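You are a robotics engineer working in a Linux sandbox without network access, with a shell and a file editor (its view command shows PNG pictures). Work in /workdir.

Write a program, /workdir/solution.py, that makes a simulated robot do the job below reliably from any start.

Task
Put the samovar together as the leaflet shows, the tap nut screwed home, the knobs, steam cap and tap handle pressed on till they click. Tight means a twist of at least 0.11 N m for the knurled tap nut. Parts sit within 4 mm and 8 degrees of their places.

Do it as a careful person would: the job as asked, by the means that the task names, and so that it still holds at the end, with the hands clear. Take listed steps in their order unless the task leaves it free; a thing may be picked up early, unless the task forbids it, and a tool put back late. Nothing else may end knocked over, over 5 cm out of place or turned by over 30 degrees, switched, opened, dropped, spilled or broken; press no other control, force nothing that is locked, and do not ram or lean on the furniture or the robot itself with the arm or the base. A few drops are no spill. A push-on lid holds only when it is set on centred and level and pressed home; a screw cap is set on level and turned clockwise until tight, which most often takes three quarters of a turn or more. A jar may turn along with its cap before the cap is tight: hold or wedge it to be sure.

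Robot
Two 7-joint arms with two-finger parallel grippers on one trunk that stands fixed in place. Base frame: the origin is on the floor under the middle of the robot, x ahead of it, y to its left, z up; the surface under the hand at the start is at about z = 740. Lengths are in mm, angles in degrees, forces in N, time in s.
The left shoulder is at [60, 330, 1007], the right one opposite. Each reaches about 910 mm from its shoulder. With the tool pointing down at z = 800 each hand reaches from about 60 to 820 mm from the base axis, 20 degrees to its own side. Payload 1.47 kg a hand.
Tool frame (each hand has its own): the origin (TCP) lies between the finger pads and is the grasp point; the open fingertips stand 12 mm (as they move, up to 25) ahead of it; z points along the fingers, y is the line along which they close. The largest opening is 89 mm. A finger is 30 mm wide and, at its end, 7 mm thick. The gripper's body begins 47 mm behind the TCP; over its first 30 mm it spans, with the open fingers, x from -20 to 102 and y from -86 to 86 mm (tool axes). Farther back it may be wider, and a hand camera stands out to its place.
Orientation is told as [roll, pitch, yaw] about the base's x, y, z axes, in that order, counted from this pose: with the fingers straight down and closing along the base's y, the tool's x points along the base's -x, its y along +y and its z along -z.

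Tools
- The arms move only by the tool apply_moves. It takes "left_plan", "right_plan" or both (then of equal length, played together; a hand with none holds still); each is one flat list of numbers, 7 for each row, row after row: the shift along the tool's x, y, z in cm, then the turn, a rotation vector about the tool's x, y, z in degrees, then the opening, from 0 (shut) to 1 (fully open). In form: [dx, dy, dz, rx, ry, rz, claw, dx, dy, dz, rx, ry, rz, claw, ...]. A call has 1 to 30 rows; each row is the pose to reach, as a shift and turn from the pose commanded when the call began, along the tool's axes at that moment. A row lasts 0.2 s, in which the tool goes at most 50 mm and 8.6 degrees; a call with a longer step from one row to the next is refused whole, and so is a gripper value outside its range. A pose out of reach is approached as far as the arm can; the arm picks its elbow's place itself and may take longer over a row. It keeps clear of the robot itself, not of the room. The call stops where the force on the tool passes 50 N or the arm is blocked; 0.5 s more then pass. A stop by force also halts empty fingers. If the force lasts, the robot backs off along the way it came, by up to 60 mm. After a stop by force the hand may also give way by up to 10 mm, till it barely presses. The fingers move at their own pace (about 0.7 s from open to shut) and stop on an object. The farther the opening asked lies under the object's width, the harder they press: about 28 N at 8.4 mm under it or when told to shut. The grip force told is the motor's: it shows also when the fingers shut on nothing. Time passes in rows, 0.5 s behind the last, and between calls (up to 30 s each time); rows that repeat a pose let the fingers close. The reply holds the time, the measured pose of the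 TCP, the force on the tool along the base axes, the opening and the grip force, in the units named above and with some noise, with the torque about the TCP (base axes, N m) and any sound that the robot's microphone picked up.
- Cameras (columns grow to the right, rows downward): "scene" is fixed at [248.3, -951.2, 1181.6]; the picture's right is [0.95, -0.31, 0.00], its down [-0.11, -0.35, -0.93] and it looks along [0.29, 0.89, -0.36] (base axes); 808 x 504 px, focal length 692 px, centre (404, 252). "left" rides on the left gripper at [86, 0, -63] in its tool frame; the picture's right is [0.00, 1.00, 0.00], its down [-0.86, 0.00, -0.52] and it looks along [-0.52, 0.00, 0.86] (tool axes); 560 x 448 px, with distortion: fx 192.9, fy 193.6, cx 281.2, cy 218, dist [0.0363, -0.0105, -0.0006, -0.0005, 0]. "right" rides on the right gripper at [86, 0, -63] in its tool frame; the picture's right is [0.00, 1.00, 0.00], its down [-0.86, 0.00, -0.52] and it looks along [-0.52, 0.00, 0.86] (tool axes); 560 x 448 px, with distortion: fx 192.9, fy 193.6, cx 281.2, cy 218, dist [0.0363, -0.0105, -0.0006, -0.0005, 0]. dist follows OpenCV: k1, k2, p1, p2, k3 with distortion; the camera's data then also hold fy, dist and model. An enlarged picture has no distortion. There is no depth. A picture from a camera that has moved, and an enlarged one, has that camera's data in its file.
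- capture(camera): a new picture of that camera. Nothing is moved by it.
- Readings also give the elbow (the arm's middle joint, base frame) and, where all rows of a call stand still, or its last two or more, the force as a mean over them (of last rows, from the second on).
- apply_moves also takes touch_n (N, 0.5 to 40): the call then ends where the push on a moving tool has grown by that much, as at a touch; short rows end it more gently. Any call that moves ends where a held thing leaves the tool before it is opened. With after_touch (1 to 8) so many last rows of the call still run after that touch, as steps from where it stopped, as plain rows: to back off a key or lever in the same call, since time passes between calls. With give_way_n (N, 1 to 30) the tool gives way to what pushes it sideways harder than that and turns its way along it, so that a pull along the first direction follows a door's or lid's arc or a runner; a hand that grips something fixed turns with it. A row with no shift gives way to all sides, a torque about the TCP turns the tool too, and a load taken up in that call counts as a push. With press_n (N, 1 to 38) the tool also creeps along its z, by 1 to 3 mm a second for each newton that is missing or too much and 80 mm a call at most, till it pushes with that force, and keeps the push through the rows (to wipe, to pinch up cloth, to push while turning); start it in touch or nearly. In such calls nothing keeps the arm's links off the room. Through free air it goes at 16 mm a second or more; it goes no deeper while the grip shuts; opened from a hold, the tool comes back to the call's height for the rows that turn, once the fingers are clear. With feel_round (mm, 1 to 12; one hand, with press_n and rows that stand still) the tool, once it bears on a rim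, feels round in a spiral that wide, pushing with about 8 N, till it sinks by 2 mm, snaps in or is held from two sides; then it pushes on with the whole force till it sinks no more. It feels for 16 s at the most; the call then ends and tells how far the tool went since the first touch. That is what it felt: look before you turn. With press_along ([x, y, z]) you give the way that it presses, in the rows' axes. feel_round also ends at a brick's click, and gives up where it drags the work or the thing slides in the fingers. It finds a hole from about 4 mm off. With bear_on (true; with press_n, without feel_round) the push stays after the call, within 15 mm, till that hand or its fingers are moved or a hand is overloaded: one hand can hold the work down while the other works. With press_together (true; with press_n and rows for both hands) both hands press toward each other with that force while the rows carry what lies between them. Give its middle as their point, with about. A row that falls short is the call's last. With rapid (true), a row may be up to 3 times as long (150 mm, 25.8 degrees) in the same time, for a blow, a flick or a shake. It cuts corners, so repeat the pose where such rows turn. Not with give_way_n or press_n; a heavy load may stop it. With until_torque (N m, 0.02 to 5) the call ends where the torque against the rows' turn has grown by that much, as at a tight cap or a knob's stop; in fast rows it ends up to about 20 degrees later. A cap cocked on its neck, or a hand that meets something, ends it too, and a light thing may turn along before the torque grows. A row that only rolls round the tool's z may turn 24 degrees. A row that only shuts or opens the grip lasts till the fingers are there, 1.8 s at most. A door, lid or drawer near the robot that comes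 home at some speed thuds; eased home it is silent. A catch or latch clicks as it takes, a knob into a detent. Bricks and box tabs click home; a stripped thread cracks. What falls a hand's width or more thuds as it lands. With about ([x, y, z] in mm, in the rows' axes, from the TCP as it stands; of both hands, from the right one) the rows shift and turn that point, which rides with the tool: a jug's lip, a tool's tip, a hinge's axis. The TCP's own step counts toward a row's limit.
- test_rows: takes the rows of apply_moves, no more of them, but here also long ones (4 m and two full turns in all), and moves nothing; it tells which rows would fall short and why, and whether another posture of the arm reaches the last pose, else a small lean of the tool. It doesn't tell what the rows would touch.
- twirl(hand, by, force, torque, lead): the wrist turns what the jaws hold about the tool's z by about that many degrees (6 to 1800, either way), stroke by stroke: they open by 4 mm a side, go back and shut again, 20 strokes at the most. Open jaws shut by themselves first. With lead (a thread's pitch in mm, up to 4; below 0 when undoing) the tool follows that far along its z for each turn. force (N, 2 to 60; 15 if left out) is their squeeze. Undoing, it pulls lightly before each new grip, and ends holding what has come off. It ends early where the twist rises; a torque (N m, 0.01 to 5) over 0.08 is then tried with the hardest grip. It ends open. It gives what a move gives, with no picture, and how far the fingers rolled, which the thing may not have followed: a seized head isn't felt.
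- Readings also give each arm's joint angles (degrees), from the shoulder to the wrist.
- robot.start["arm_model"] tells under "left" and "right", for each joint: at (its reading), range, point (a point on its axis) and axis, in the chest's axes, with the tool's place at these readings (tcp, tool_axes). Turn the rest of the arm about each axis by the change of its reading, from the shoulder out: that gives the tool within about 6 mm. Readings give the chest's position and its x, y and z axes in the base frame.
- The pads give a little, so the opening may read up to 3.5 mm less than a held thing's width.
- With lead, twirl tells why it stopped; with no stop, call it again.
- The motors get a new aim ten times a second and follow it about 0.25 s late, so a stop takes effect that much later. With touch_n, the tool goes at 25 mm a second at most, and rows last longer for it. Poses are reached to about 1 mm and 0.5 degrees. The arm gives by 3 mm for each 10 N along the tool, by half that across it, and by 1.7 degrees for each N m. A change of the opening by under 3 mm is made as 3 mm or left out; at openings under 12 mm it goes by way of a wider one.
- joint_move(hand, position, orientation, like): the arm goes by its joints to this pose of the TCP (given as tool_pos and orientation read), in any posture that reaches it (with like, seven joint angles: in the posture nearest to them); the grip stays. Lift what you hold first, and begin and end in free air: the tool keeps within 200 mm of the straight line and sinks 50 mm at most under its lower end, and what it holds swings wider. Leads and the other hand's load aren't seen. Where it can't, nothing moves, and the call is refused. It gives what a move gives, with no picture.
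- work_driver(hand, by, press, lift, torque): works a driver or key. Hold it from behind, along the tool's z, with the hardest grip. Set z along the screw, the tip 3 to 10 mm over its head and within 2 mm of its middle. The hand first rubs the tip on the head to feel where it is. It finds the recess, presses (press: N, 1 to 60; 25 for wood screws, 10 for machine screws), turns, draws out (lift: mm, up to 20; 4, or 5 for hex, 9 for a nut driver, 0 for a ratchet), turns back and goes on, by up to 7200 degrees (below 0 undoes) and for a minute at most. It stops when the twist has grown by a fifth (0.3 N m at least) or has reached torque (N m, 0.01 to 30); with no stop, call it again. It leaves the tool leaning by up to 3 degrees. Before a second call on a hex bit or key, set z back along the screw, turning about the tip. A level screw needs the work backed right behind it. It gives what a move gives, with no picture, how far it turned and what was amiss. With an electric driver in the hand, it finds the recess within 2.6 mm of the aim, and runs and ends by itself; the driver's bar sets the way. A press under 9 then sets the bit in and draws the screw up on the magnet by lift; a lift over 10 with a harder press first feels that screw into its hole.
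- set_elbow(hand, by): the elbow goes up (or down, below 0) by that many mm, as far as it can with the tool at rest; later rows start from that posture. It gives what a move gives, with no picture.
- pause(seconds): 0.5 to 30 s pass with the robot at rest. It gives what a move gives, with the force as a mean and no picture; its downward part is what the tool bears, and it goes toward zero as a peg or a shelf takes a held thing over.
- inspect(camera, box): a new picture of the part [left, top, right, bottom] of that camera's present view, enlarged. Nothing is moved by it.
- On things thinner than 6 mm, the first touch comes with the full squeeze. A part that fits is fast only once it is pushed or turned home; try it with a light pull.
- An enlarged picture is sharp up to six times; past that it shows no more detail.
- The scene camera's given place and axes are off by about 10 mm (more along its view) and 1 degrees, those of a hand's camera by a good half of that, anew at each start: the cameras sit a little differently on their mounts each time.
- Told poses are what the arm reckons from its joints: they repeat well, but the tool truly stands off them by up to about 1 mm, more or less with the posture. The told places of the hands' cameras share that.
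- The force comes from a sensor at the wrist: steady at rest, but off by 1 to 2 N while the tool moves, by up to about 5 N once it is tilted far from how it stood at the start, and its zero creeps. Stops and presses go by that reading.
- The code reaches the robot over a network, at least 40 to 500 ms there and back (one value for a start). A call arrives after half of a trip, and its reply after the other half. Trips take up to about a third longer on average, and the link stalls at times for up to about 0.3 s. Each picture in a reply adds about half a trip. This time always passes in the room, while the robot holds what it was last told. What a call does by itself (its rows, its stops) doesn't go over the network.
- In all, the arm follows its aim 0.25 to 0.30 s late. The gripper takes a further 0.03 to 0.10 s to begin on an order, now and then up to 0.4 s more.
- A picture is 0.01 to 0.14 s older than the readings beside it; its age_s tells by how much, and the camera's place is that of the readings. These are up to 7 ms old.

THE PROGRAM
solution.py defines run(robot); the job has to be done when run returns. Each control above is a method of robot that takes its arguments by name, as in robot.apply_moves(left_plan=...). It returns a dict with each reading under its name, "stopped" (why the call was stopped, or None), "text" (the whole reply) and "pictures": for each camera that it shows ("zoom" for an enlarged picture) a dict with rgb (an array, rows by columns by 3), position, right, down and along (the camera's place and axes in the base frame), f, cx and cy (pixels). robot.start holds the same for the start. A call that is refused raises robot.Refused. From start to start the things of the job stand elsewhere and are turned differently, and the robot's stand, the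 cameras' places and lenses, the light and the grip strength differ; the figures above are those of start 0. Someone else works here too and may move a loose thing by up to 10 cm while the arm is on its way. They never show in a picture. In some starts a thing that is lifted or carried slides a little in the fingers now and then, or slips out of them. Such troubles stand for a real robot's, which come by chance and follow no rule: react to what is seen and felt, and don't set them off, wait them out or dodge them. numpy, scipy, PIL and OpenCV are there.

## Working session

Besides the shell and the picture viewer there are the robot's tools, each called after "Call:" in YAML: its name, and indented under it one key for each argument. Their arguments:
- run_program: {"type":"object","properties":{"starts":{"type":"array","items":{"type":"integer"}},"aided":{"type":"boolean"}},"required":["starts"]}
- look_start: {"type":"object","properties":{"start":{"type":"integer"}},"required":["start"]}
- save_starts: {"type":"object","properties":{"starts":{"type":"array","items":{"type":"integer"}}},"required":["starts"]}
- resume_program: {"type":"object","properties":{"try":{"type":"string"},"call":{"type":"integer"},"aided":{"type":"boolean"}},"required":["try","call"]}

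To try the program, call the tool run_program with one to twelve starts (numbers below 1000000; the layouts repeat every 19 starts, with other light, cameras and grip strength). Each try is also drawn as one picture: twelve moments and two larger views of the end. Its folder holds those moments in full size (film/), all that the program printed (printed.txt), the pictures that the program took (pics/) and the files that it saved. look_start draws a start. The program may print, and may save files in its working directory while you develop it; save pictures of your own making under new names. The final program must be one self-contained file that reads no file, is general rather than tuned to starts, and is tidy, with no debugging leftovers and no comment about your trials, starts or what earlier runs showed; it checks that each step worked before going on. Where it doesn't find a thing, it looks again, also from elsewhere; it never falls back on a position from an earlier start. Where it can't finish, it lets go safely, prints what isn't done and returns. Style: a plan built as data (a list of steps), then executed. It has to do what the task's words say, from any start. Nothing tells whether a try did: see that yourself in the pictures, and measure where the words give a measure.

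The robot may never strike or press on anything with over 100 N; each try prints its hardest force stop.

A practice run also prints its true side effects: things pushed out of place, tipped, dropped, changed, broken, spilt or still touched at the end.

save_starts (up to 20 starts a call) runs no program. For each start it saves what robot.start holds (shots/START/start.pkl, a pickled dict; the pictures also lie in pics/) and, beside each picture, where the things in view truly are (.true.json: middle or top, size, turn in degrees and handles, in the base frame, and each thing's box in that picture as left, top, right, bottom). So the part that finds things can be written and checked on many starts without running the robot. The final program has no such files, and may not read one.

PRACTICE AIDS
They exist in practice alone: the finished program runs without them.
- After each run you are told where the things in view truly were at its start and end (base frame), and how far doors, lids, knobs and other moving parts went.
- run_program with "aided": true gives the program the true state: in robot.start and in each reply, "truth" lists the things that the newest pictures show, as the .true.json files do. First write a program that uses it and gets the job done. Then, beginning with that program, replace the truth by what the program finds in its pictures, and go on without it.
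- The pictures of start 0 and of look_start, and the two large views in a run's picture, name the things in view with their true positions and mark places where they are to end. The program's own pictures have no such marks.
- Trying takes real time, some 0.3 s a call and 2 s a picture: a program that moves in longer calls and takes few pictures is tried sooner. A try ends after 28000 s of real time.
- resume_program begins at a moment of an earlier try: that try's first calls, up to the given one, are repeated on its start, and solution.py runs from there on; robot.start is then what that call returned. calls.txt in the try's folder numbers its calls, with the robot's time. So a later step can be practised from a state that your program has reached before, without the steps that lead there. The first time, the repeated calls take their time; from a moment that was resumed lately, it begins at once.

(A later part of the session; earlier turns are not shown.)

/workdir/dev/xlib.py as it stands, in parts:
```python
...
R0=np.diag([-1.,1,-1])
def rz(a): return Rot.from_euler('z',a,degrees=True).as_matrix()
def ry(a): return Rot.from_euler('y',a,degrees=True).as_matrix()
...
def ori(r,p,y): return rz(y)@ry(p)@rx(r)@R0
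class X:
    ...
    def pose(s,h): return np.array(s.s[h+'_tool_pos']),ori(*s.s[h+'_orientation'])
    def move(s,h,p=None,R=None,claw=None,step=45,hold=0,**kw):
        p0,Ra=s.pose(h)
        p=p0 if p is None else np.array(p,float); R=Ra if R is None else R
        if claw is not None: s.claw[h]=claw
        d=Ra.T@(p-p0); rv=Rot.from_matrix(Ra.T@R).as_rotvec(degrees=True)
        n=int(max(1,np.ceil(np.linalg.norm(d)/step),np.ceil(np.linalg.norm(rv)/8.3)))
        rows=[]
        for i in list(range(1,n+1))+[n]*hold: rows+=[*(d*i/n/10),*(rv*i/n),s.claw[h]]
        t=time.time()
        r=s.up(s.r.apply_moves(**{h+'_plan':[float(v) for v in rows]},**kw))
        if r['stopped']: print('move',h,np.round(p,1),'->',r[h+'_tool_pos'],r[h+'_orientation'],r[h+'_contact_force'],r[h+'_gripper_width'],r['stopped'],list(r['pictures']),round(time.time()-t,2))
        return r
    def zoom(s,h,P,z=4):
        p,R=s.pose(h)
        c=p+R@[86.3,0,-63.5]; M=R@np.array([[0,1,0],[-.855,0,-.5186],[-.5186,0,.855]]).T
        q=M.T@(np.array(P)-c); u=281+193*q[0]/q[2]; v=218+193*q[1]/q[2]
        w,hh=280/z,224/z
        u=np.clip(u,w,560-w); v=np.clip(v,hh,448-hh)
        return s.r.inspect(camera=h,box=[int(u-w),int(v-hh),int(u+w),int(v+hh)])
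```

View /workdir/v/a.jpg

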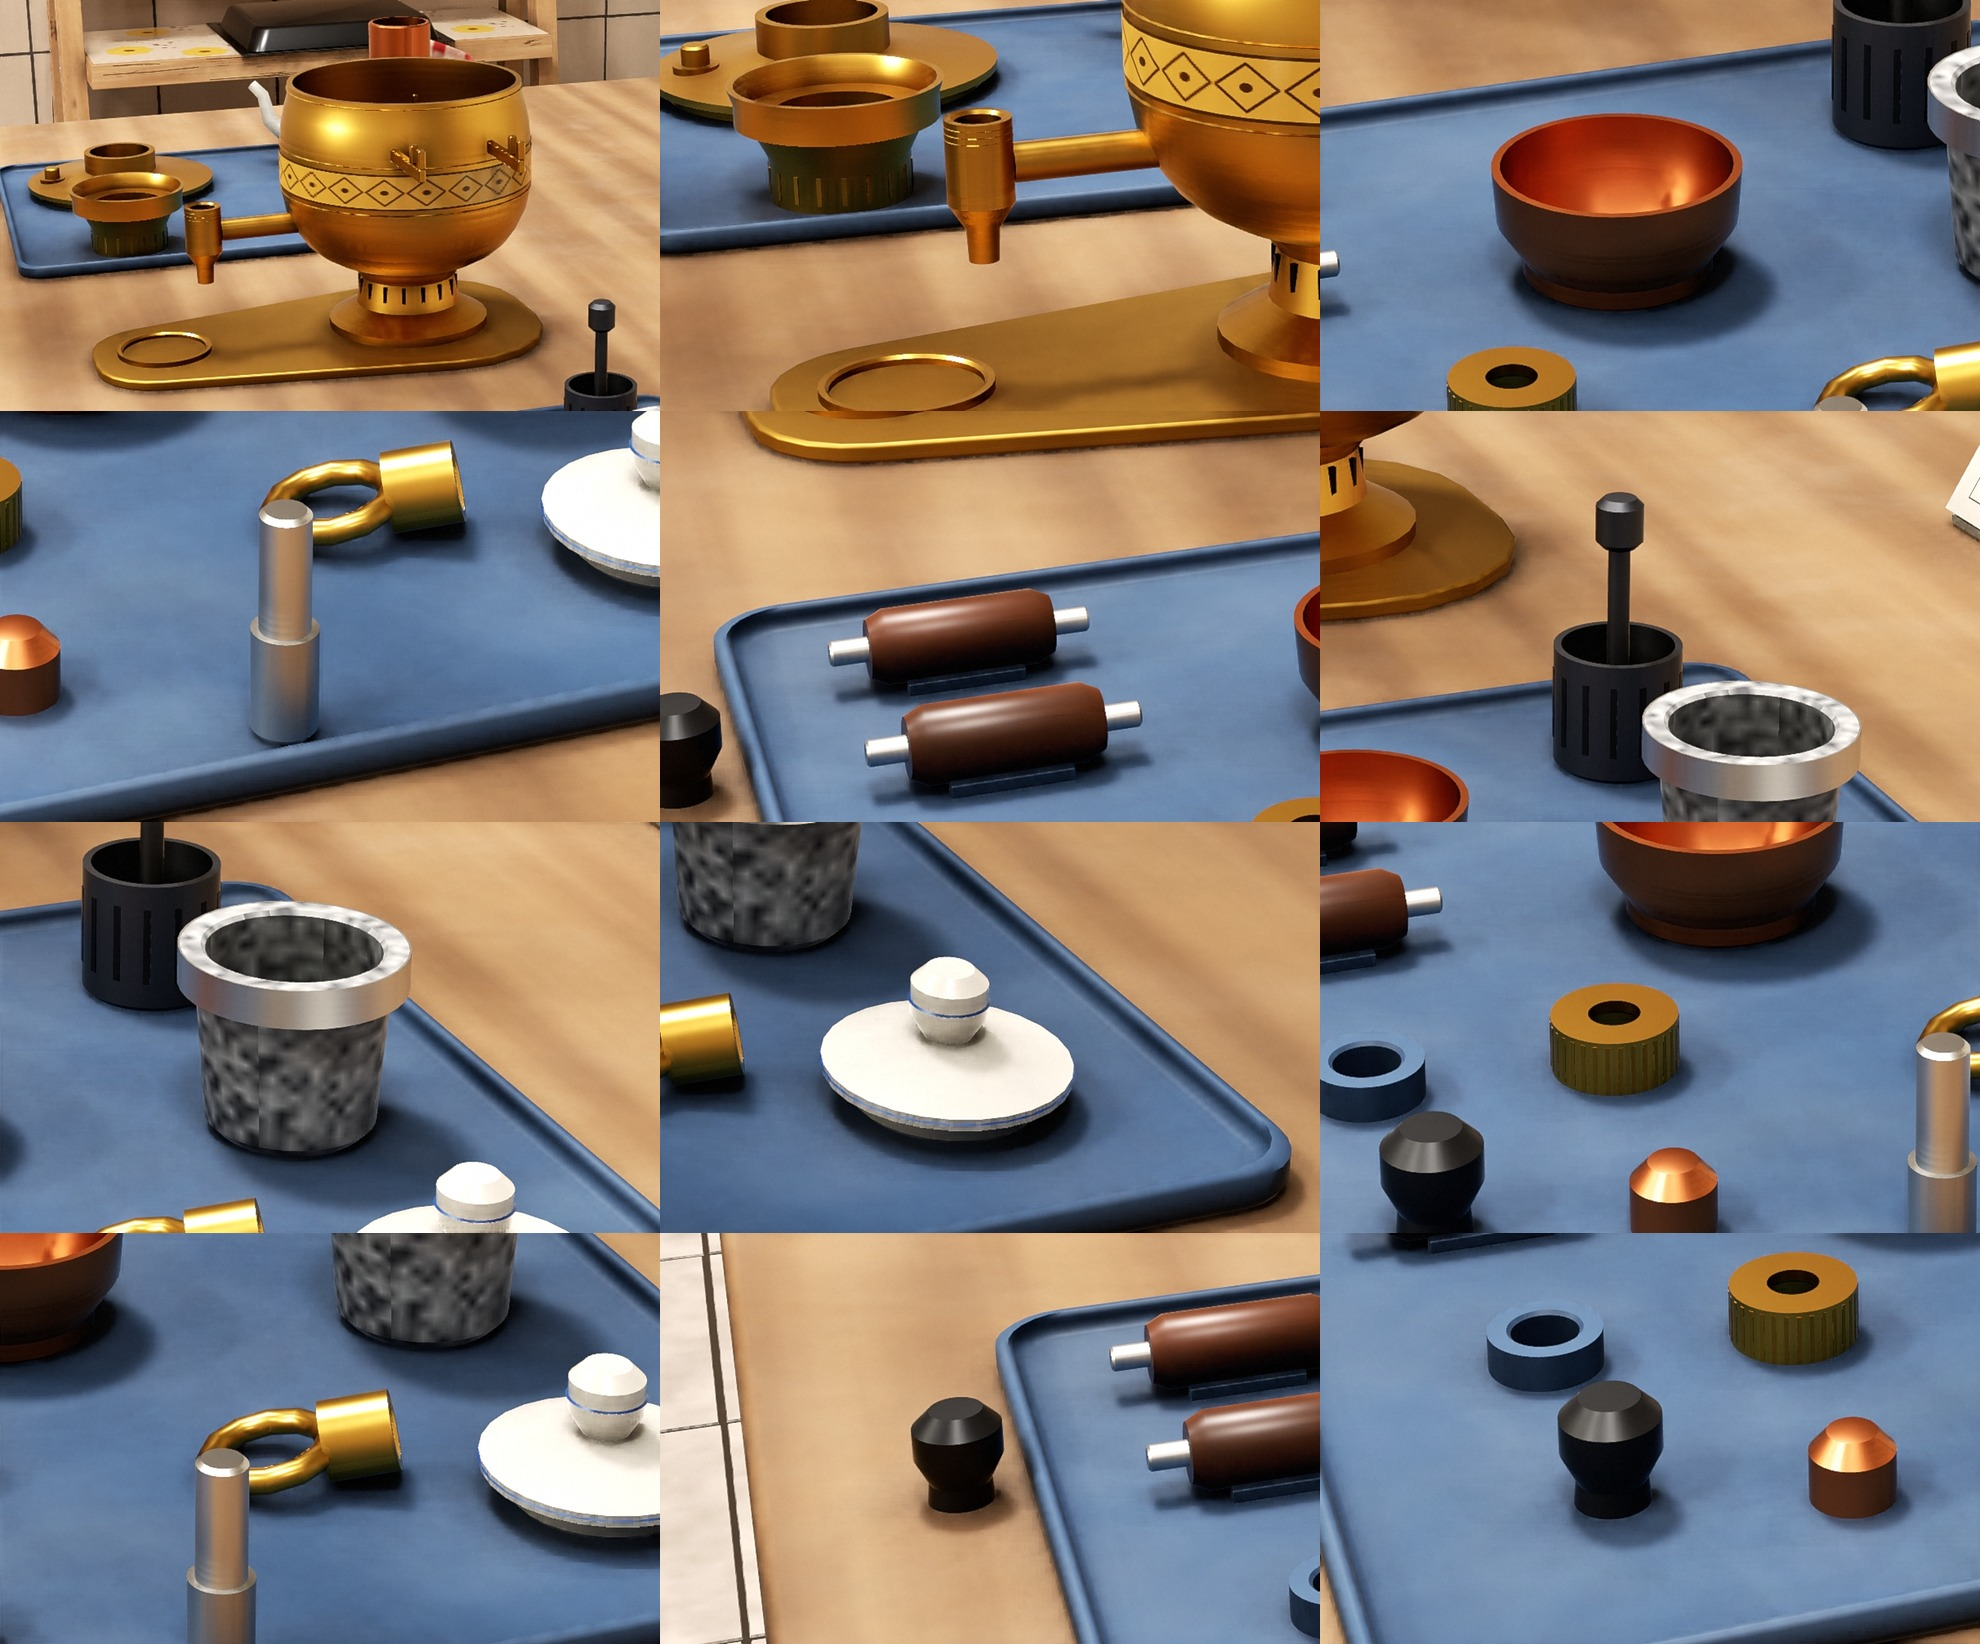

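View /workdir/v/b.jpg

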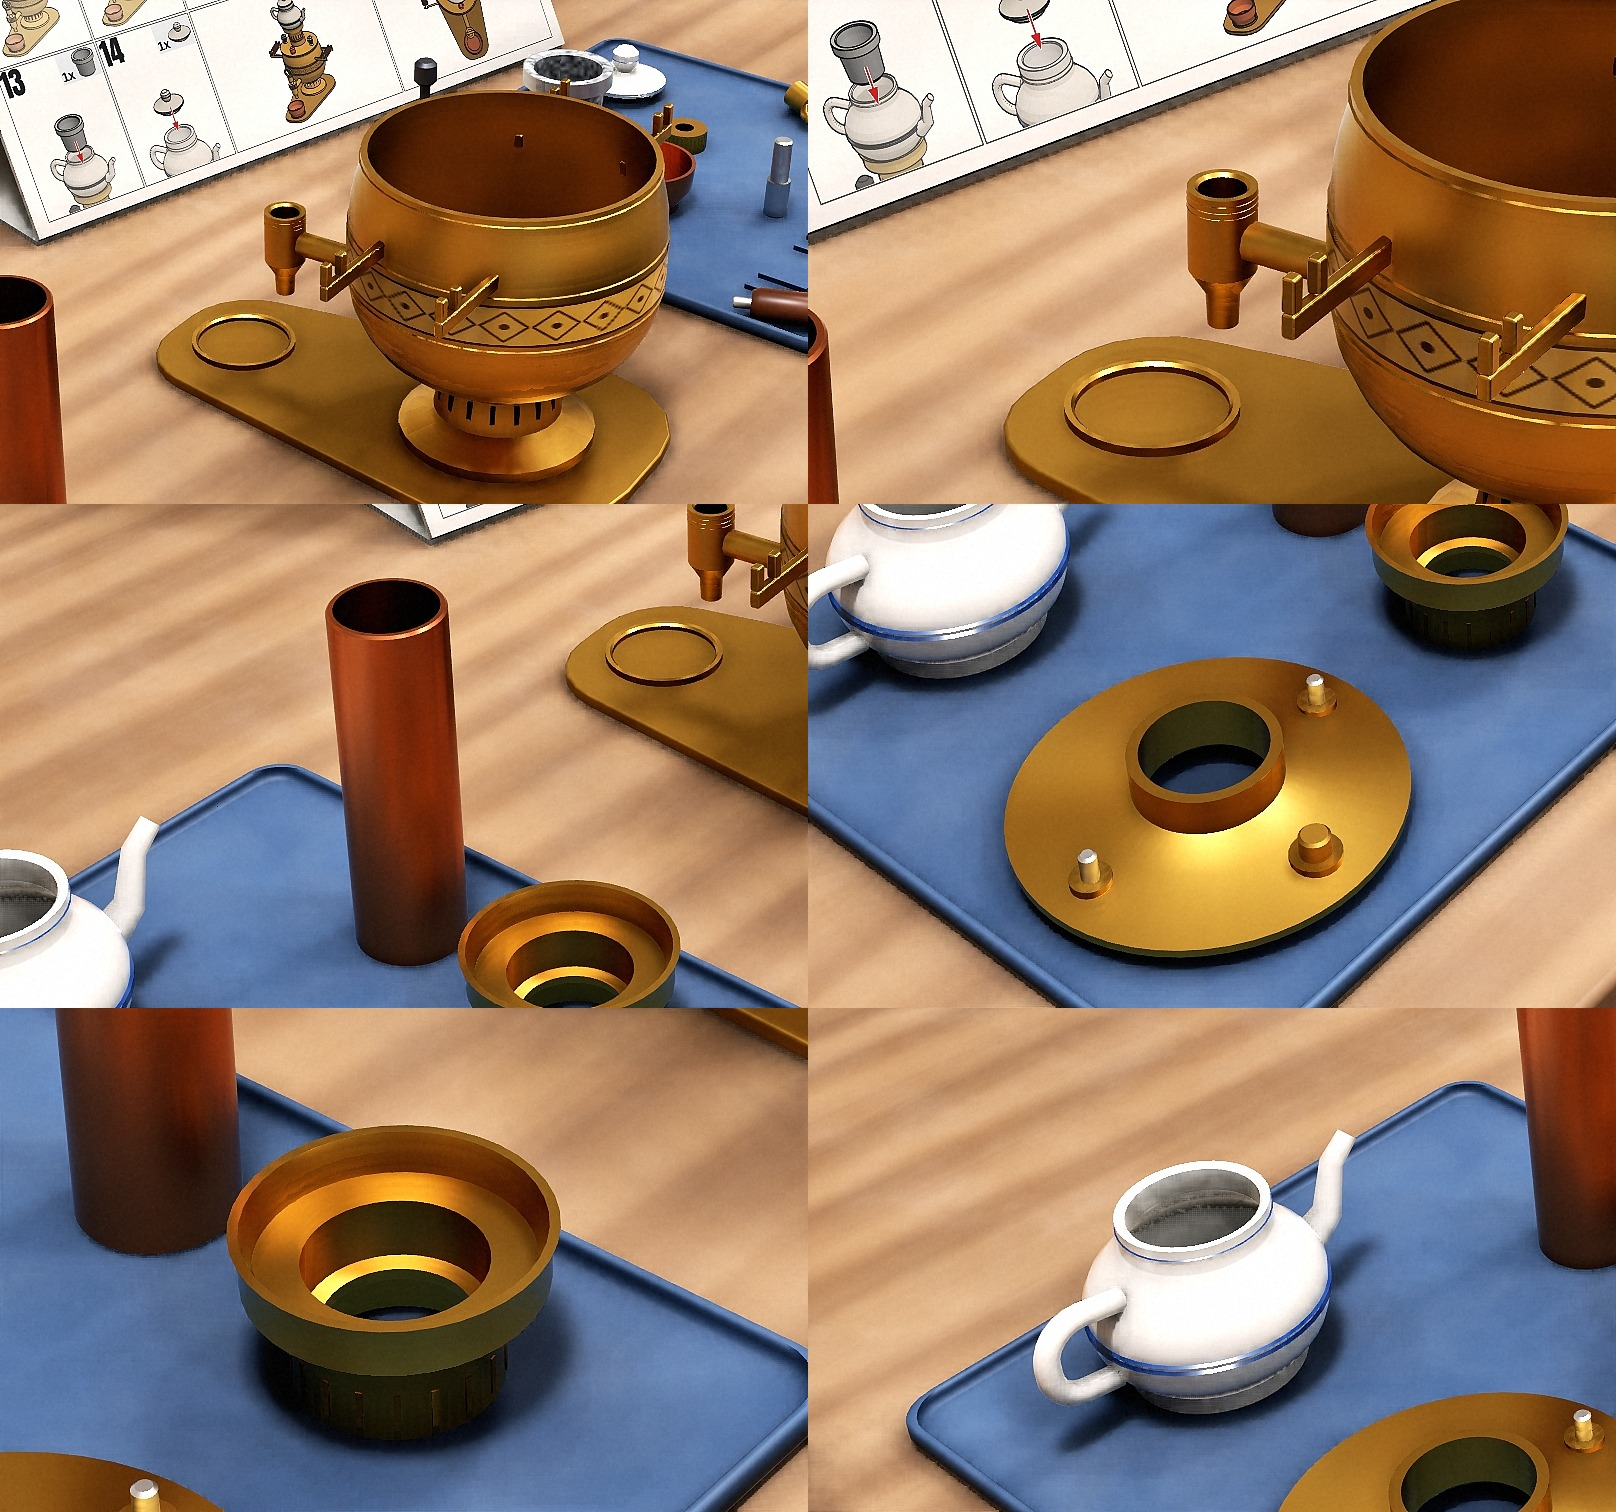

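```bash
cd /workdir; cat dev/xlib.py > solution.py; cat >> solution.py <<'E'
def run(robot):
    x=X(robot)
    T={t['name']:t for t in robot.start['truth']}
    b=T['samovar body']; a=np.radians(b['yaw']); d=np.array([np.sin(a),-np.cos(a),0])
    B=np.array(b['centre'])
    out=[]
    def snap(h,box,tag):
        r=robot.inspect(camera=h,box=box); p=dict(r['pictures']['zoom']); p.update(h=h,tag=tag,tool=x.pose(h),w=x.s[h+'_gripper_width'],q=x.s[h+'_joint angles']); out.append(p)
    def snapz(h,P,z,tag):
        r=x.zoom(h,P,z); p=dict(r['pictures']['zoom']); p.update(h=h,tag=tag,tool=x.pose(h),w=x.s[h+'_gripper_width'],q=x.s[h+'_joint angles']); out.append(p)
    x.move('left',[380,330,1060],ori(0,0,40))
    for h,sg in (('right',-1),('left',1)):
        C=np.array([B[0]-20,B[1]+sg*230,0])
        for yaw,pitch,off in ((40,0,[0,0,980]),(90,20,[-30,sg*100,950]),(140,0,[20,0,1000]),(200,25,[60,sg*60,980]),(260,-10,[0,-sg*40,990]),(310,10,[0,sg*50,960])):
            x.move(h,C+off,ori(0,pitch,sg*yaw),hold=4)
            snap(h,[0,0,560,448],'full')
            for box in ([20,0,300,224],[260,0,540,224],[20,130,300,354],[260,130,540,354]): snap(h,box,'tile')
            snapz(h,B,2.5,'body')
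        x.move(h,C+[0,0,990],ori(0,0,sg*180))
        for c in (1,.6,.3,0):
            x.move(h,claw=c,hold=4)
            snap(h,[0,0,560,448],'fing'); snap(h,[140,190,420,414],'fing')
        x.move(h,[330,sg*450,1060],ori(0,0,sg*180),claw=1)
    pickle.dump(dict(pics=out,truth=robot.start['truth']),open('data.pkl','wb'))
E
sed -i "s/^        print('move'/        if r['stopped']: print('move'/" solution.py dev/xlib.py
```

```text
(no output)
```

Call:
run_program:
  starts: [18,12]
  aided: true

```text
start 18: the program ran to its end; ended at 81 s after 113 calls; force stops 0; side effects: none; picture: runs/006_start18/film.png
truly, at the start (base frame, mm): samovar body middle [416.0, -30.0, 815.0], turned -88.0 degrees; copper drip bowl middle [411.0, -291.0, 757.0], turned -2.0 degrees; tap cone middle [404.0, -449.0, 767.0], turned -136.0 degrees; wooden handle grip middle [315.0, -230.0, 754.0], turned -90.0 degrees; wooden handle grip middle [315.0, -285.0, 754.0], turned -90.0 degrees; copper fire tube middle [530.0, 189.0, 814.0], turned -94.0 degrees; charcoal basket middle [505.0, -235.0, 782.0], turned -90.0 degrees; samovar lid middle [353.0, 334.0, 759.0], turned -91.0 degrees; samovar crown middle [338.0, 183.0, 765.0], turned 45.0 degrees; china teapot middle [522.0, 345.0, 779.0], turned 145.0 degrees; tea strainer middle [505.0, -320.0, 766.0], turned -90.0 degrees; china teapot lid middle [505.0, -410.0, 759.0], turned -90.0 degrees; knurled tap nut middle [367.0, -355.0, 750.0], turned -112.0 degrees; tap handle middle [447.0, -381.0, 751.0], turned -113.0 degrees; black lid knob middle [245.0, -263.0, 751.0], turned -11.0 degrees; black lid knob middle [316.0, -406.0, 755.0], turned -143.0 degrees
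truly, at the end (base frame, mm): samovar body middle [416.0, -30.0, 815.0], turned -88.0 degrees; copper drip bowl middle [411.0, -291.0, 757.0], turned -2.0 degrees; tap cone middle [404.0, -449.0, 767.0], turned -136.0 degrees; wooden handle grip middle [315.0, -230.0, 754.0], turned -90.0 degrees; wooden handle grip middle [315.0, -285.0, 754.0], turned -90.0 degrees; copper fire tube middle [530.0, 189.0, 814.0], turned -94.0 degrees; charcoal basket middle [505.0, -235.0, 782.0], turned -90.0 degrees; samovar lid middle [353.0, 334.0, 759.0], turned -91.0 degrees; samovar crown middle [338.0, 183.0, 765.0], turned 45.0 degrees; china teapot middle [522.0, 345.0, 779.0], turned 145.0 degrees; tea strainer middle [505.0, -320.0, 766.0], turned -90.0 degrees; china teapot lid middle [505.0, -410.0, 759.0], turned -90.0 degrees; knurled tap nut middle [367.0, -355.0, 750.0], turned -112.0 degrees; tap handle middle [447.0, -381.0, 751.0], turned -113.0 degrees; black lid knob middle [245.0, -263.0, 751.0], turned -11.0 degrees; black lid knob middle [316.0, -406.0, 755.0], turned -143.0 degrees

start 12: the program ran to its end; ended at 113 s after 113 calls; force stops 0; side effects: none; picture: runs/006_start12/film.png
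truly, at the start (base frame, mm): samovar body middle [529.0, -14.0, 815.0], turned -82.0 degrees; copper drip bowl middle [542.0, -280.0, 757.0], turned -90.0 degrees; tap cone middle [449.0, -357.0, 767.0], turned 52.0 degrees; wooden handle grip middle [389.0, -226.0, 753.0], turned -3.0 degrees; wooden handle grip middle [449.0, -275.0, 754.0], turned 100.0 degrees; copper fire tube middle [562.0, 202.0, 814.0], turned 113.0 degrees; charcoal basket middle [605.0, -235.0, 782.0], turned -90.0 degrees; samovar lid middle [467.0, 336.0, 759.0], turned -88.0 degrees; samovar crown middle [473.0, 201.0, 765.0], turned -88.0 degrees; china teapot middle [627.0, 362.0, 779.0], turned 4.0 degrees; tea strainer middle [605.0, -320.0, 766.0], turned -90.0 degrees; china teapot lid middle [611.0, -428.0, 759.0], turned -2.0 degrees; knurled tap nut middle [392.0, -431.0, 750.0], turned 103.0 degrees; tap handle middle [449.0, -400.0, 751.0], turned -2.0 degrees; black lid knob middle [336.0, -314.0, 751.0], turned -167.0 degrees; black lid knob middle [538.0, -409.0, 755.0], turned -60.0 degrees
truly, at the end (base frame, mm): samovar body middle [529.0, -14.0, 815.0], turned -82.0 degrees; copper drip bowl middle [542.0, -280.0, 757.0], turned -90.0 degrees; tap cone middle [449.0, -357.0, 767.0], turned 52.0 degrees; wooden handle grip middle [389.0, -226.0, 753.0], turned -3.0 degrees; wooden handle grip middle [449.0, -275.0, 754.0], turned 100.0 degrees; copper fire tube middle [562.0, 202.0, 814.0], turned 113.0 degrees; charcoal basket middle [605.0, -235.0, 782.0], turned -90.0 degrees; samovar lid middle [467.0, 336.0, 759.0], turned -88.0 degrees; samovar crown middle [473.0, 201.0, 765.0], turned -88.0 degrees; china teapot middle [627.0, 362.0, 779.0], turned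 4.0 degrees; tea strainer middle [605.0, -320.0, 766.0], turned -90.0 degrees; china teapot lid middle [611.0, -428.0, 759.0], turned -2.0 degrees; knurled tap nut middle [392.0, -431.0, 750.0], turned 103.0 degrees; tap handle middle [449.0, -400.0, 751.0], turned -2.0 degrees; black lid knob middle [336.0, -314.0, 751.0], turned -167.0 degrees; black lid knob middle [538.0, -409.0, 755.0], turned -60.0 degrees
```

```bash
cd /workdir; ls runs runs/*start12; cat > t.py <<'E'
import pickle,glob,numpy as np
from PIL import Image
d=pickle.load(open(glob.glob('runs/*start12/data.pkl')[0],'rb'))['pics']
L=[p for p in d if p['tag']=='full' and p['h']=='right']+[p for p in d if p['tag']=='fing' and p['h']=='right'][:8]+[p for p in d if p['tag']=='full' and p['h']=='left']
W=Image.new('RGB',(5*400,4*320))
for k,p in enumerate(L): W.paste(Image.fromarray(p['rgb']).resize((400,320)),(k%5*400,k//5*320))
W.save('v/a.jpg',quality=90)
print([(p['f'],p['cx'],p['cy'],p['rgb'].shape) for p in d[:6]])
E
python3 t.py
```

```text
runs:
002_start13
004_start18
005_start16
005_start18
006_start12
006_start18

runs/006_start12:
calls.txt
data.pkl
film
film.png
pics
printed.txt
solution.py
[(191.9, 280.4, 215.1, (445, 560, 3)), (392.2, 521.5, 433.2, (445, 560, 3)), (390.7, 42.9, 432.9, (445, 560, 3)), (389.5, 516.9, 175.5, (445, 560, 3)), (389.5, 46.6, 175.5, (445, 560, 3)), (481.0, -133.0, 538.6, (445, 560, 3))]
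```

View /workdir/v/a.jpg

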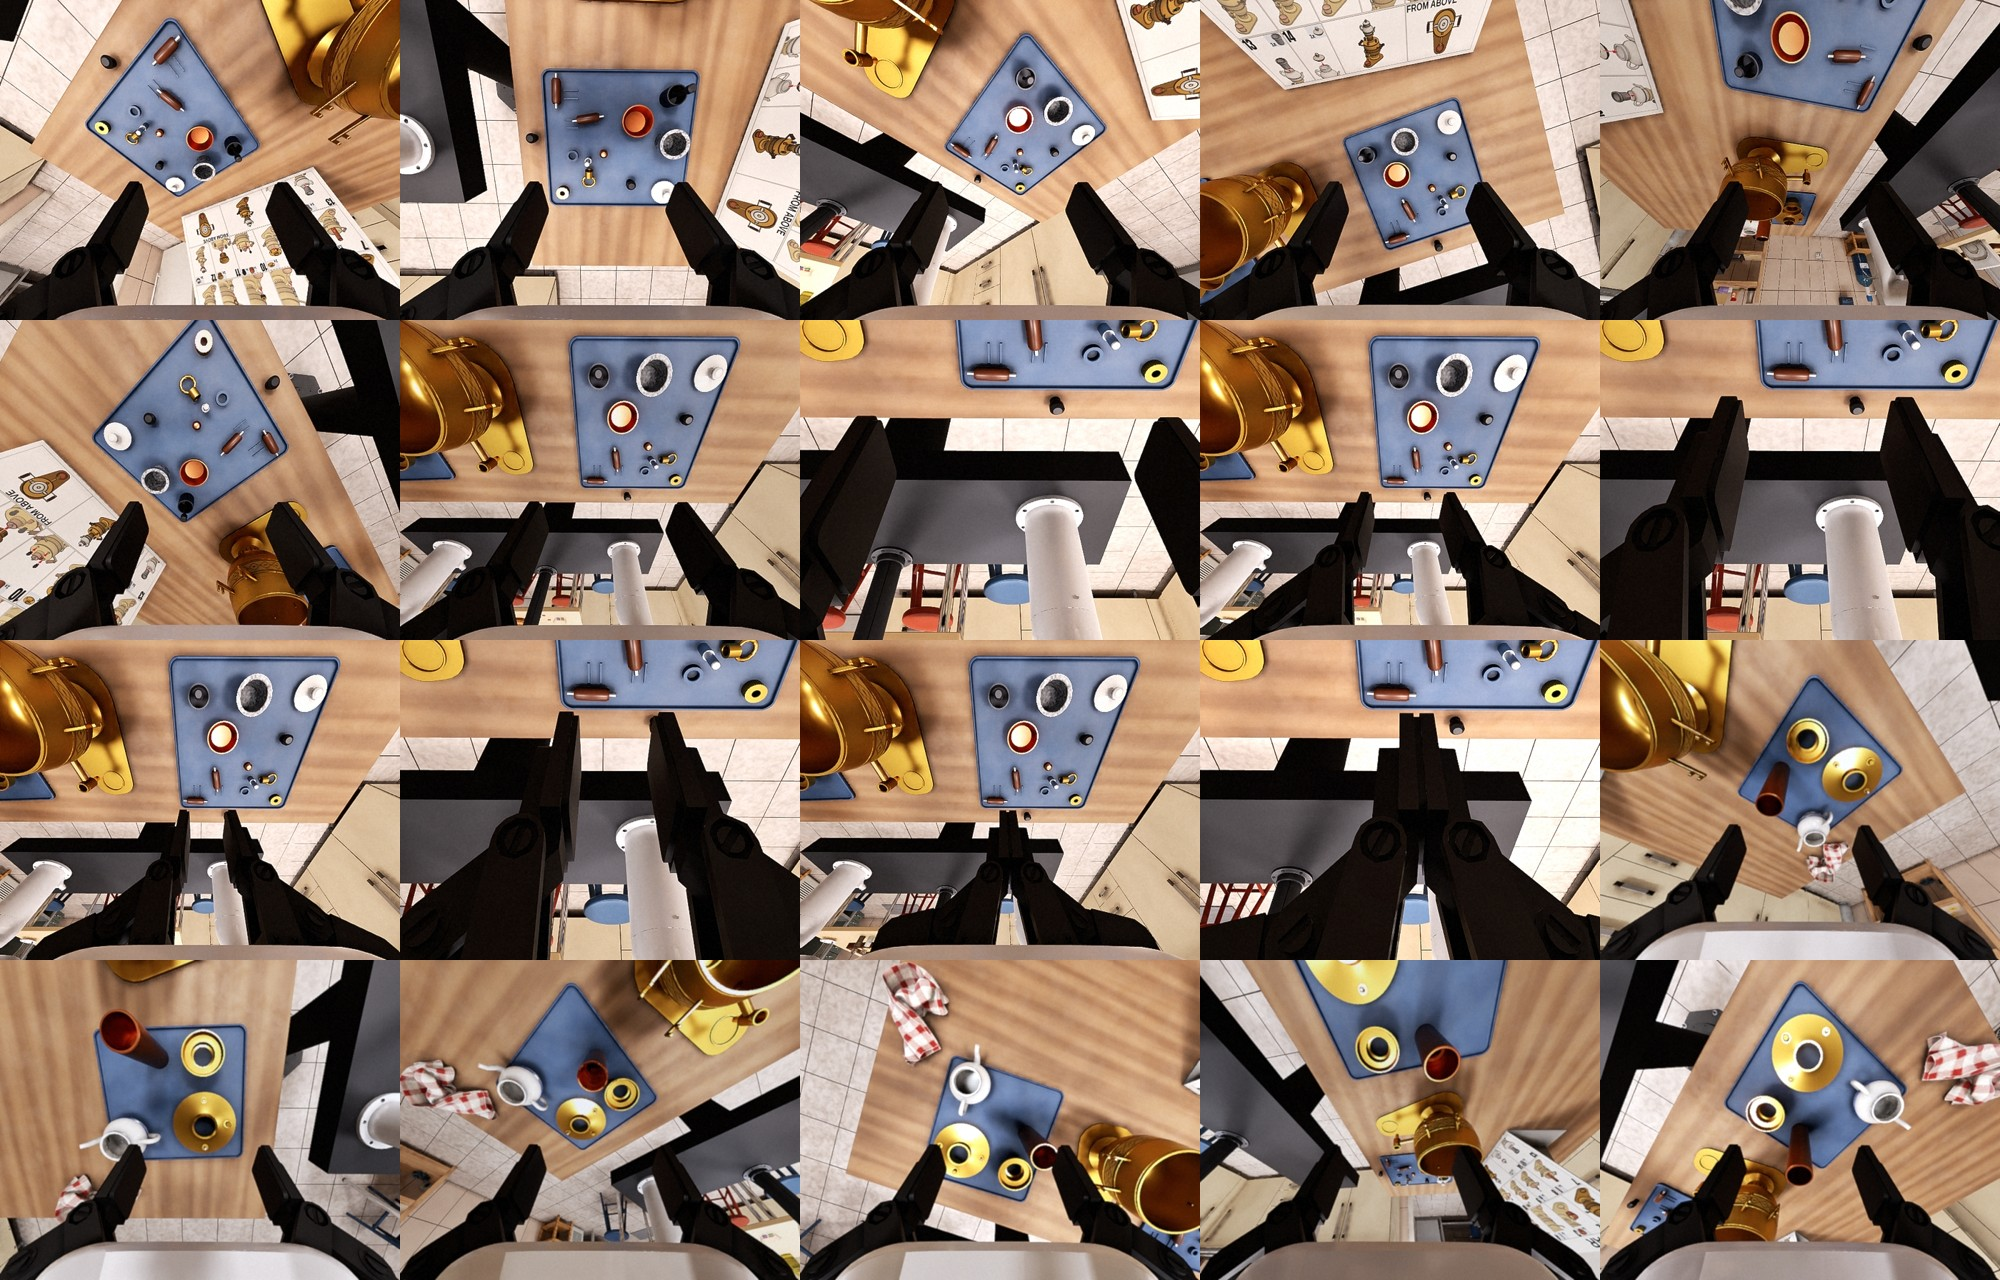

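```bash
cd /workdir; cat > t.py <<'E'
import pickle,glob,numpy as np,sys
sys.path.insert(0,'dev')
from xlib import *
L=[]
for s in range(39):
    d=pickle.load(open(f'shots/{s}/start.pkl','rb'))
    for h in('left','right'):
        p=d['pictures'][h]; R=ori(*d[h+'_orientation'])
        L.append([*(R.T@(p['position']-d[h+'_tool_pos'])),*(R.T@p['along']),*(R.T@p['right']),p['f'],p['cx']])
L=np.array(L); np.set_printoptions(suppress=True,precision=4,linewidth=200); print(L.mean(0),L.std(0))
d=pickle.load(open(glob.glob('runs/006_start12/data.pkl')[0],'rb'))['pics']
for p in d[:13]:
    t,R=p['tool']; print(R.T@(p['position']-t),R.T@p['along'],p['q'])
print([p['w'] for p in d if p['tag']=='fing'])
E
python3 t.py; sed -n 1,16p runs/006_start12/calls.txt | cut -c1-100
cat dev/xlib.py > solution.py; cat >> solution.py <<'E'
def run(robot):
    x=X(robot)
    out=[]
    def keep(r,h,tag):
        p=dict(r['pictures']['zoom']); p.update(h=h,tag=tag,tool=x.pose(h),w=x.s[h+'_gripper_width'],q=x.s[h+'_joint angles']); out.append(p)
    c=robot.start['pictures']['scene']
    M=np.array([c['right'],c['down'],c['along']])
    def z(P,size):
        q=M@(np.array(P)-c['position']); u=c['cx']+c['f']*q[0]/q[2]; v=c['cy']+c['f']*q[1]/q[2]
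        h=max(42,size*c['f']/q[2]*.5+14); w=h*808/504
        u=np.clip(u,w,808-w); v=np.clip(v,h,504-h)
        return robot.inspect(camera='scene',box=[int(u-w),int(v-h),int(u+w),int(v+h)])
    x.move('left',[380,330,1060],ori(0,0,40))
    P=np.array([400,-330,880.])
    v=P+[0,0,60]-c['position']; az=np.degrees(np.arctan2(v[1],v[0])); el=np.degrees(np.arctan2(-v[2],np.hypot(*v[:2])))
    for k in (90,180):
        R=rz(az)@ry(el)@rz(-k)@R0
        for cl in (1,.5,.22,0):
            x.move('right',P,R,claw=cl,hold=4)
            keep(z(P-R[:,2]*70,230),'right','grip')
    x.move('right',claw=1,hold=3)
    T=robot.start['truth']+[dict(name='cap',centre=[360,-418,752],size=[20,20,20])]
    b=T[0]; a=np.radians(b['yaw']); d=np.array([np.sin(a),-np.cos(a),0]); e=np.array([np.cos(a),np.sin(a),0]); A=np.array(b['centre'])-d*57
    T+=[dict(name='tap',centre=A+d*115,size=[60]),dict(name='ring',centre=A+d*145-[0,0,70],size=[70]),dict(name='fork',centre=A+e*100+[0,0,50],size=[80]),dict(name='fork',centre=A-e*100+[0,0,50],size=[80]),dict(name='belly',centre=A+[0,0,30],size=[150])]
    def shoot(h,sel):
        p,R=x.pose(h)
        cc=p+R@[86.3,0,-63.5]; MM=R@np.array([[0,1,0],[-.855,0,-.5186],[-.5186,0,.855]]).T
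        for t in T:
            q=MM.T@(np.array(t['centre'])-cc)
            if sel(t) and q[2]>50 and abs(q[0]/q[2])<1.1 and -.95<q[1]/q[2]<.5:
                keep(x.zoom(h,t['centre'],float(np.clip(448/(193*(max(t['size'])*1.25+15)*np.linalg.norm(q)/q[2]**2),1,6))),h,t['name'])
    def view(h,C,yaw,pitch,dist):
        R=ori(0,pitch,yaw); al=R@[-.35,0,.937]
        p=np.array(C)-al*dist-R@[86.3,0,-63.5]
        p0,_=x.pose(h)
        x.move(h,[p0[0],p0[1],max(p0[2],990)]); x.move(h,[p[0],p[1],max(p[2],990)],R); x.move(h,p,R,hold=5); print(p)
    rs=lambda t:t['centre'][1]<-200
    bs=lambda t:-200<t['centre'][1]<150
    ls=lambda t:t['centre'][1]>150
    for C,yaw,pitch,dist,sel in (([410,-340,760],-180,0,200,rs),([410,-340,760],-270,-35,230,rs),([420,-30,820],-280,-35,280,bs),([420,-30,820],-190,0,230,bs),([410,-340,760],-100,10,190,rs),([410,-340,760],-20,-35,230,rs),([420,-30,820],10,-30,270,bs),([420,-30,820],-60,15,230,bs)):
        view('right',C,yaw,pitch,dist); shoot('right',sel)
    x.move('right',[330,-450,1060])
    for C,yaw,pitch,dist,sel in (([430,280,770],10,-35,260,ls),([420,-30,820],60,10,230,bs),([430,280,770],100,10,240,ls),([430,280,770],200,-10,250,ls),([420,-30,820],260,-25,290,bs),([430,280,770],280,-40,290,ls)):
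        view('left',C,yaw,pitch,dist); shoot('left',sel)
    pickle.dump(dict(pics=out,truth=robot.start['truth']),open('data.pkl','wb'))
E
```

```text
[ 86.1867   0.0667 -63.4027  -0.5171  -0.       0.8559  -0.0001   1.      -0.     192.9    281.2   ] [0.4498 0.4253 0.2895 0.0008 0.0008 0.0005 0.0007 0.     0.0009 0.     0.    ]
[ 86.7502   0.2581 -63.5521] [-0.517   0.0007  0.8559] [85.2, -8.9, -71.0, 117.7, -9.4, 65.5, -121.9]
[ 86.7502   0.2581 -63.5521] [-0.5171  0.0008  0.8559] [85.2, -8.9, -71.0, 117.7, -9.4, 65.5, -121.9]
[ 86.7502   0.2581 -63.5521] [-0.5172  0.0007  0.8559] [85.2, -8.9, -71.0, 117.7, -9.4, 65.5, -121.9]
[ 86.7502   0.2581 -63.5521] [-0.5172  0.0007  0.8559] [85.2, -8.9, -71.0, 117.7, -9.4, 65.5, -121.9]
[ 86.7502   0.2581 -63.5521] [-0.5172  0.0007  0.8559] [85.2, -8.9, -71.0, 117.7, -9.4, 65.5, -121.9]
[ 86.7502   0.2581 -63.5521] [-0.5172  0.0007  0.8559] [85.2, -8.9, -71.0, 117.7, -9.4, 65.5, -121.9]
[ 86.5652  -0.0794 -63.086 ] [-0.5179  0.0007  0.8555] [65.3, -21.6, -71.3, 128.1, -0.2, 60.7, -94.6]
[ 86.531   -0.1796 -62.9922] [-0.5178  0.0007  0.8555] [65.3, -21.6, -71.3, 128.1, -0.2, 60.7, -94.6]
[ 86.5657  -0.1794 -63.086 ] [-0.5177  0.0007  0.8555] [65.3, -21.6, -71.3, 128.1, -0.2, 60.7, -94.6]
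[ 86.5657  -0.1794 -63.086 ] [-0.5177  0.0007  0.8555] [65.3, -21.6, -71.3, 128.1, -0.2, 60.7, -94.6]
[ 86.5657  -0.1794 -63.086 ] [-0.5177  0.0007  0.8555] [65.3, -21.6, -71.3, 128.1, -0.2, 60.7, -94.6]
[ 86.5657  -0.1794 -63.086 ] [-0.5177  0.0007  0.8555] [65.3, -21.6, -71.3, 128.1, -0.2, 60.7, -94.6]
[ 86.6866  -0.687  -63.1501] [-0.5174 -0.0007  0.8558] [59.7, 0.5, -49.5, 111.2, 0.3, 68.4, -29.6]
[88.7, 88.7, 52.9, 52.9, 26.9, 26.9, 0.0, 0.0, 88.7, 88.7, 52.9, 52.9, 26.9, 26.9, 0.0, 0.0]
1 2.9 s apply_moves
2 5.5 s apply_moves
3 5.8 s inspect
4 6.3 s inspect
5 6.8 s inspect
6 7.3 s inspect
7 7.7 s inspect
8 8.2 s inspect
9 11.4 s apply_moves
10 11.8 s inspect
11 12.2 s inspect
12 12.7 s inspect
13 13.1 s inspect
14 13.6 s inspect
15 14.1 s inspect
16 17.3 s apply_moves
```

Call:
run_program:
  starts: [18]
  aided: true

```text
start 18: the program ran to its end; ended at 123 s after 159 calls; force stops 0; side effects: none; picture: runs/007_start18/film.png
truly, at the start (base frame, mm): samovar body middle [416.0, -30.0, 815.0], turned -88.0 degrees; copper drip bowl middle [411.0, -291.0, 757.0], turned -2.0 degrees; tap cone middle [404.0, -449.0, 767.0], turned -136.0 degrees; wooden handle grip middle [315.0, -230.0, 754.0], turned -90.0 degrees; wooden handle grip middle [315.0, -285.0, 754.0], turned -90.0 degrees; copper fire tube middle [530.0, 189.0, 814.0], turned -94.0 degrees; charcoal basket middle [505.0, -235.0, 782.0], turned -90.0 degrees; samovar lid middle [353.0, 334.0, 759.0], turned -91.0 degrees; samovar crown middle [338.0, 183.0, 765.0], turned 45.0 degrees; china teapot middle [522.0, 345.0, 779.0], turned 145.0 degrees; tea strainer middle [505.0, -320.0, 766.0], turned -90.0 degrees; china teapot lid middle [505.0, -410.0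, 759.0], turned -90.0 degrees; knurled tap nut middle [367.0, -355.0, 750.0], turned -112.0 degrees; tap handle middle [447.0, -381.0, 751.0], turned -113.0 degrees; black lid knob middle [245.0, -263.0, 751.0], turned -11.0 degrees; black lid knob middle [316.0, -406.0, 755.0], turned -143.0 degrees
truly, at the end (base frame, mm): samovar body middle [416.0, -30.0, 815.0], turned -88.0 degrees; copper drip bowl middle [411.0, -291.0, 757.0], turned -2.0 degrees; tap cone middle [404.0, -449.0, 767.0], turned -136.0 degrees; wooden handle grip middle [315.0, -230.0, 754.0], turned -90.0 degrees; wooden handle grip middle [315.0, -285.0, 754.0], turned -90.0 degrees; copper fire tube middle [530.0, 189.0, 814.0], turned -94.0 degrees; charcoal basket middle [505.0, -235.0, 782.0], turned -90.0 degrees; samovar lid middle [353.0, 334.0, 759.0], turned -91.0 degrees; samovar crown middle [338.0, 183.0, 765.0], turned 45.0 degrees; china teapot middle [522.0, 345.0, 779.0], turned 145.0 degrees; tea strainer middle [505.0, -320.0, 766.0], turned -90.0 degrees; china teapot lid middle [505.0, -410.0, 759.0], turned -90.0 degrees; knurled tap nut middle [367.0, -355.0, 750.0], turned -112.0 degrees; tap handle middle [447.0, -381.0, 751.0], turned -113.0 degrees; black lid knob middle [245.0, -263.0, 751.0], turned -11.0 degrees; black lid knob middle [316.0, -406.0, 755.0], turned -143.0 degrees
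[ 393.7 -340.   883.9]
[ 410.         -422.43827223  887.84604558]
[ 398.52918615 -151.76703624  976.18573122]
[414.28811503 -28.99284057 972.01      ]
[ 403.16049851 -378.78874045  869.35179803]
[ 332.53336391 -311.80445032  887.84604558]
[319.70086748 -47.68544321 980.00315376]
[442.47272642 -68.92390394 965.32923439]
[324.4654384  261.39140939 914.84985697]
[436.05407223  -2.19353123 968.6934671 ]
[424.74047441 309.82825188 928.52888437]
[458.97278673 290.54523197 937.94754601]
[ 437.67350849   70.23144737 1002.29667292]
[404.7356593  423.2811961  919.74306272]
```

```bash
cd /workdir; cat > t.py <<'E'
import pickle,glob,numpy as np,cv2
d=pickle.load(open(sorted(glob.glob('runs/*start18/data.pkl'))[-1],'rb'))['pics']
print(len(d))
G=[p for p in d if p['tag']=='grip']
out=[]
for k in (0,3,4,5,6,7):
    p=G[k]; t,R=p['tool']; ax=0 if k<4 else 1
    S=2.5
    u0=-80 if ax==0 else -120
    u,v=np.meshgrid(u0+np.arange(600)/S,-200+np.arange(620)/S)
    P=t+u[...,None]*R[:,ax]+v[...,None]*R[:,2]
    q=(P-p['position'])@np.array([p['right'],p['down'],p['along']]).T
    im=cv2.remap(p['rgb'],(p['cx']+p['f']*q[...,0]/q[...,2]).astype('f4'),(p['cy']+p['f']*q[...,1]/q[...,2]).astype('f4'),1)
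    im=(255*(im/255.)**.6).astype('u1')
    for a in range(u0,u0+240,20):
        x=int((a-u0)*S); im[::4,x]=(0,255,0); cv2.putText(im,str(a),(x,612),0,.4,(255,0,0))
    for a in range(-200,48,20):
        y=int((a+200)*S); im[y,::4]=(0,255,0); cv2.putText(im,str(a),(0,y),0,.4,(255,0,0))
    cv2.putText(im,str(p['w']),(500,30),0,.7,(255,0,0))
    out.append(im)
cv2.imwrite('v/a.jpg',np.vstack([np.hstack(out[:3]),np.hstack(out[3:])])[...,::-1])
E
python3 t.py
```

```text
106
```

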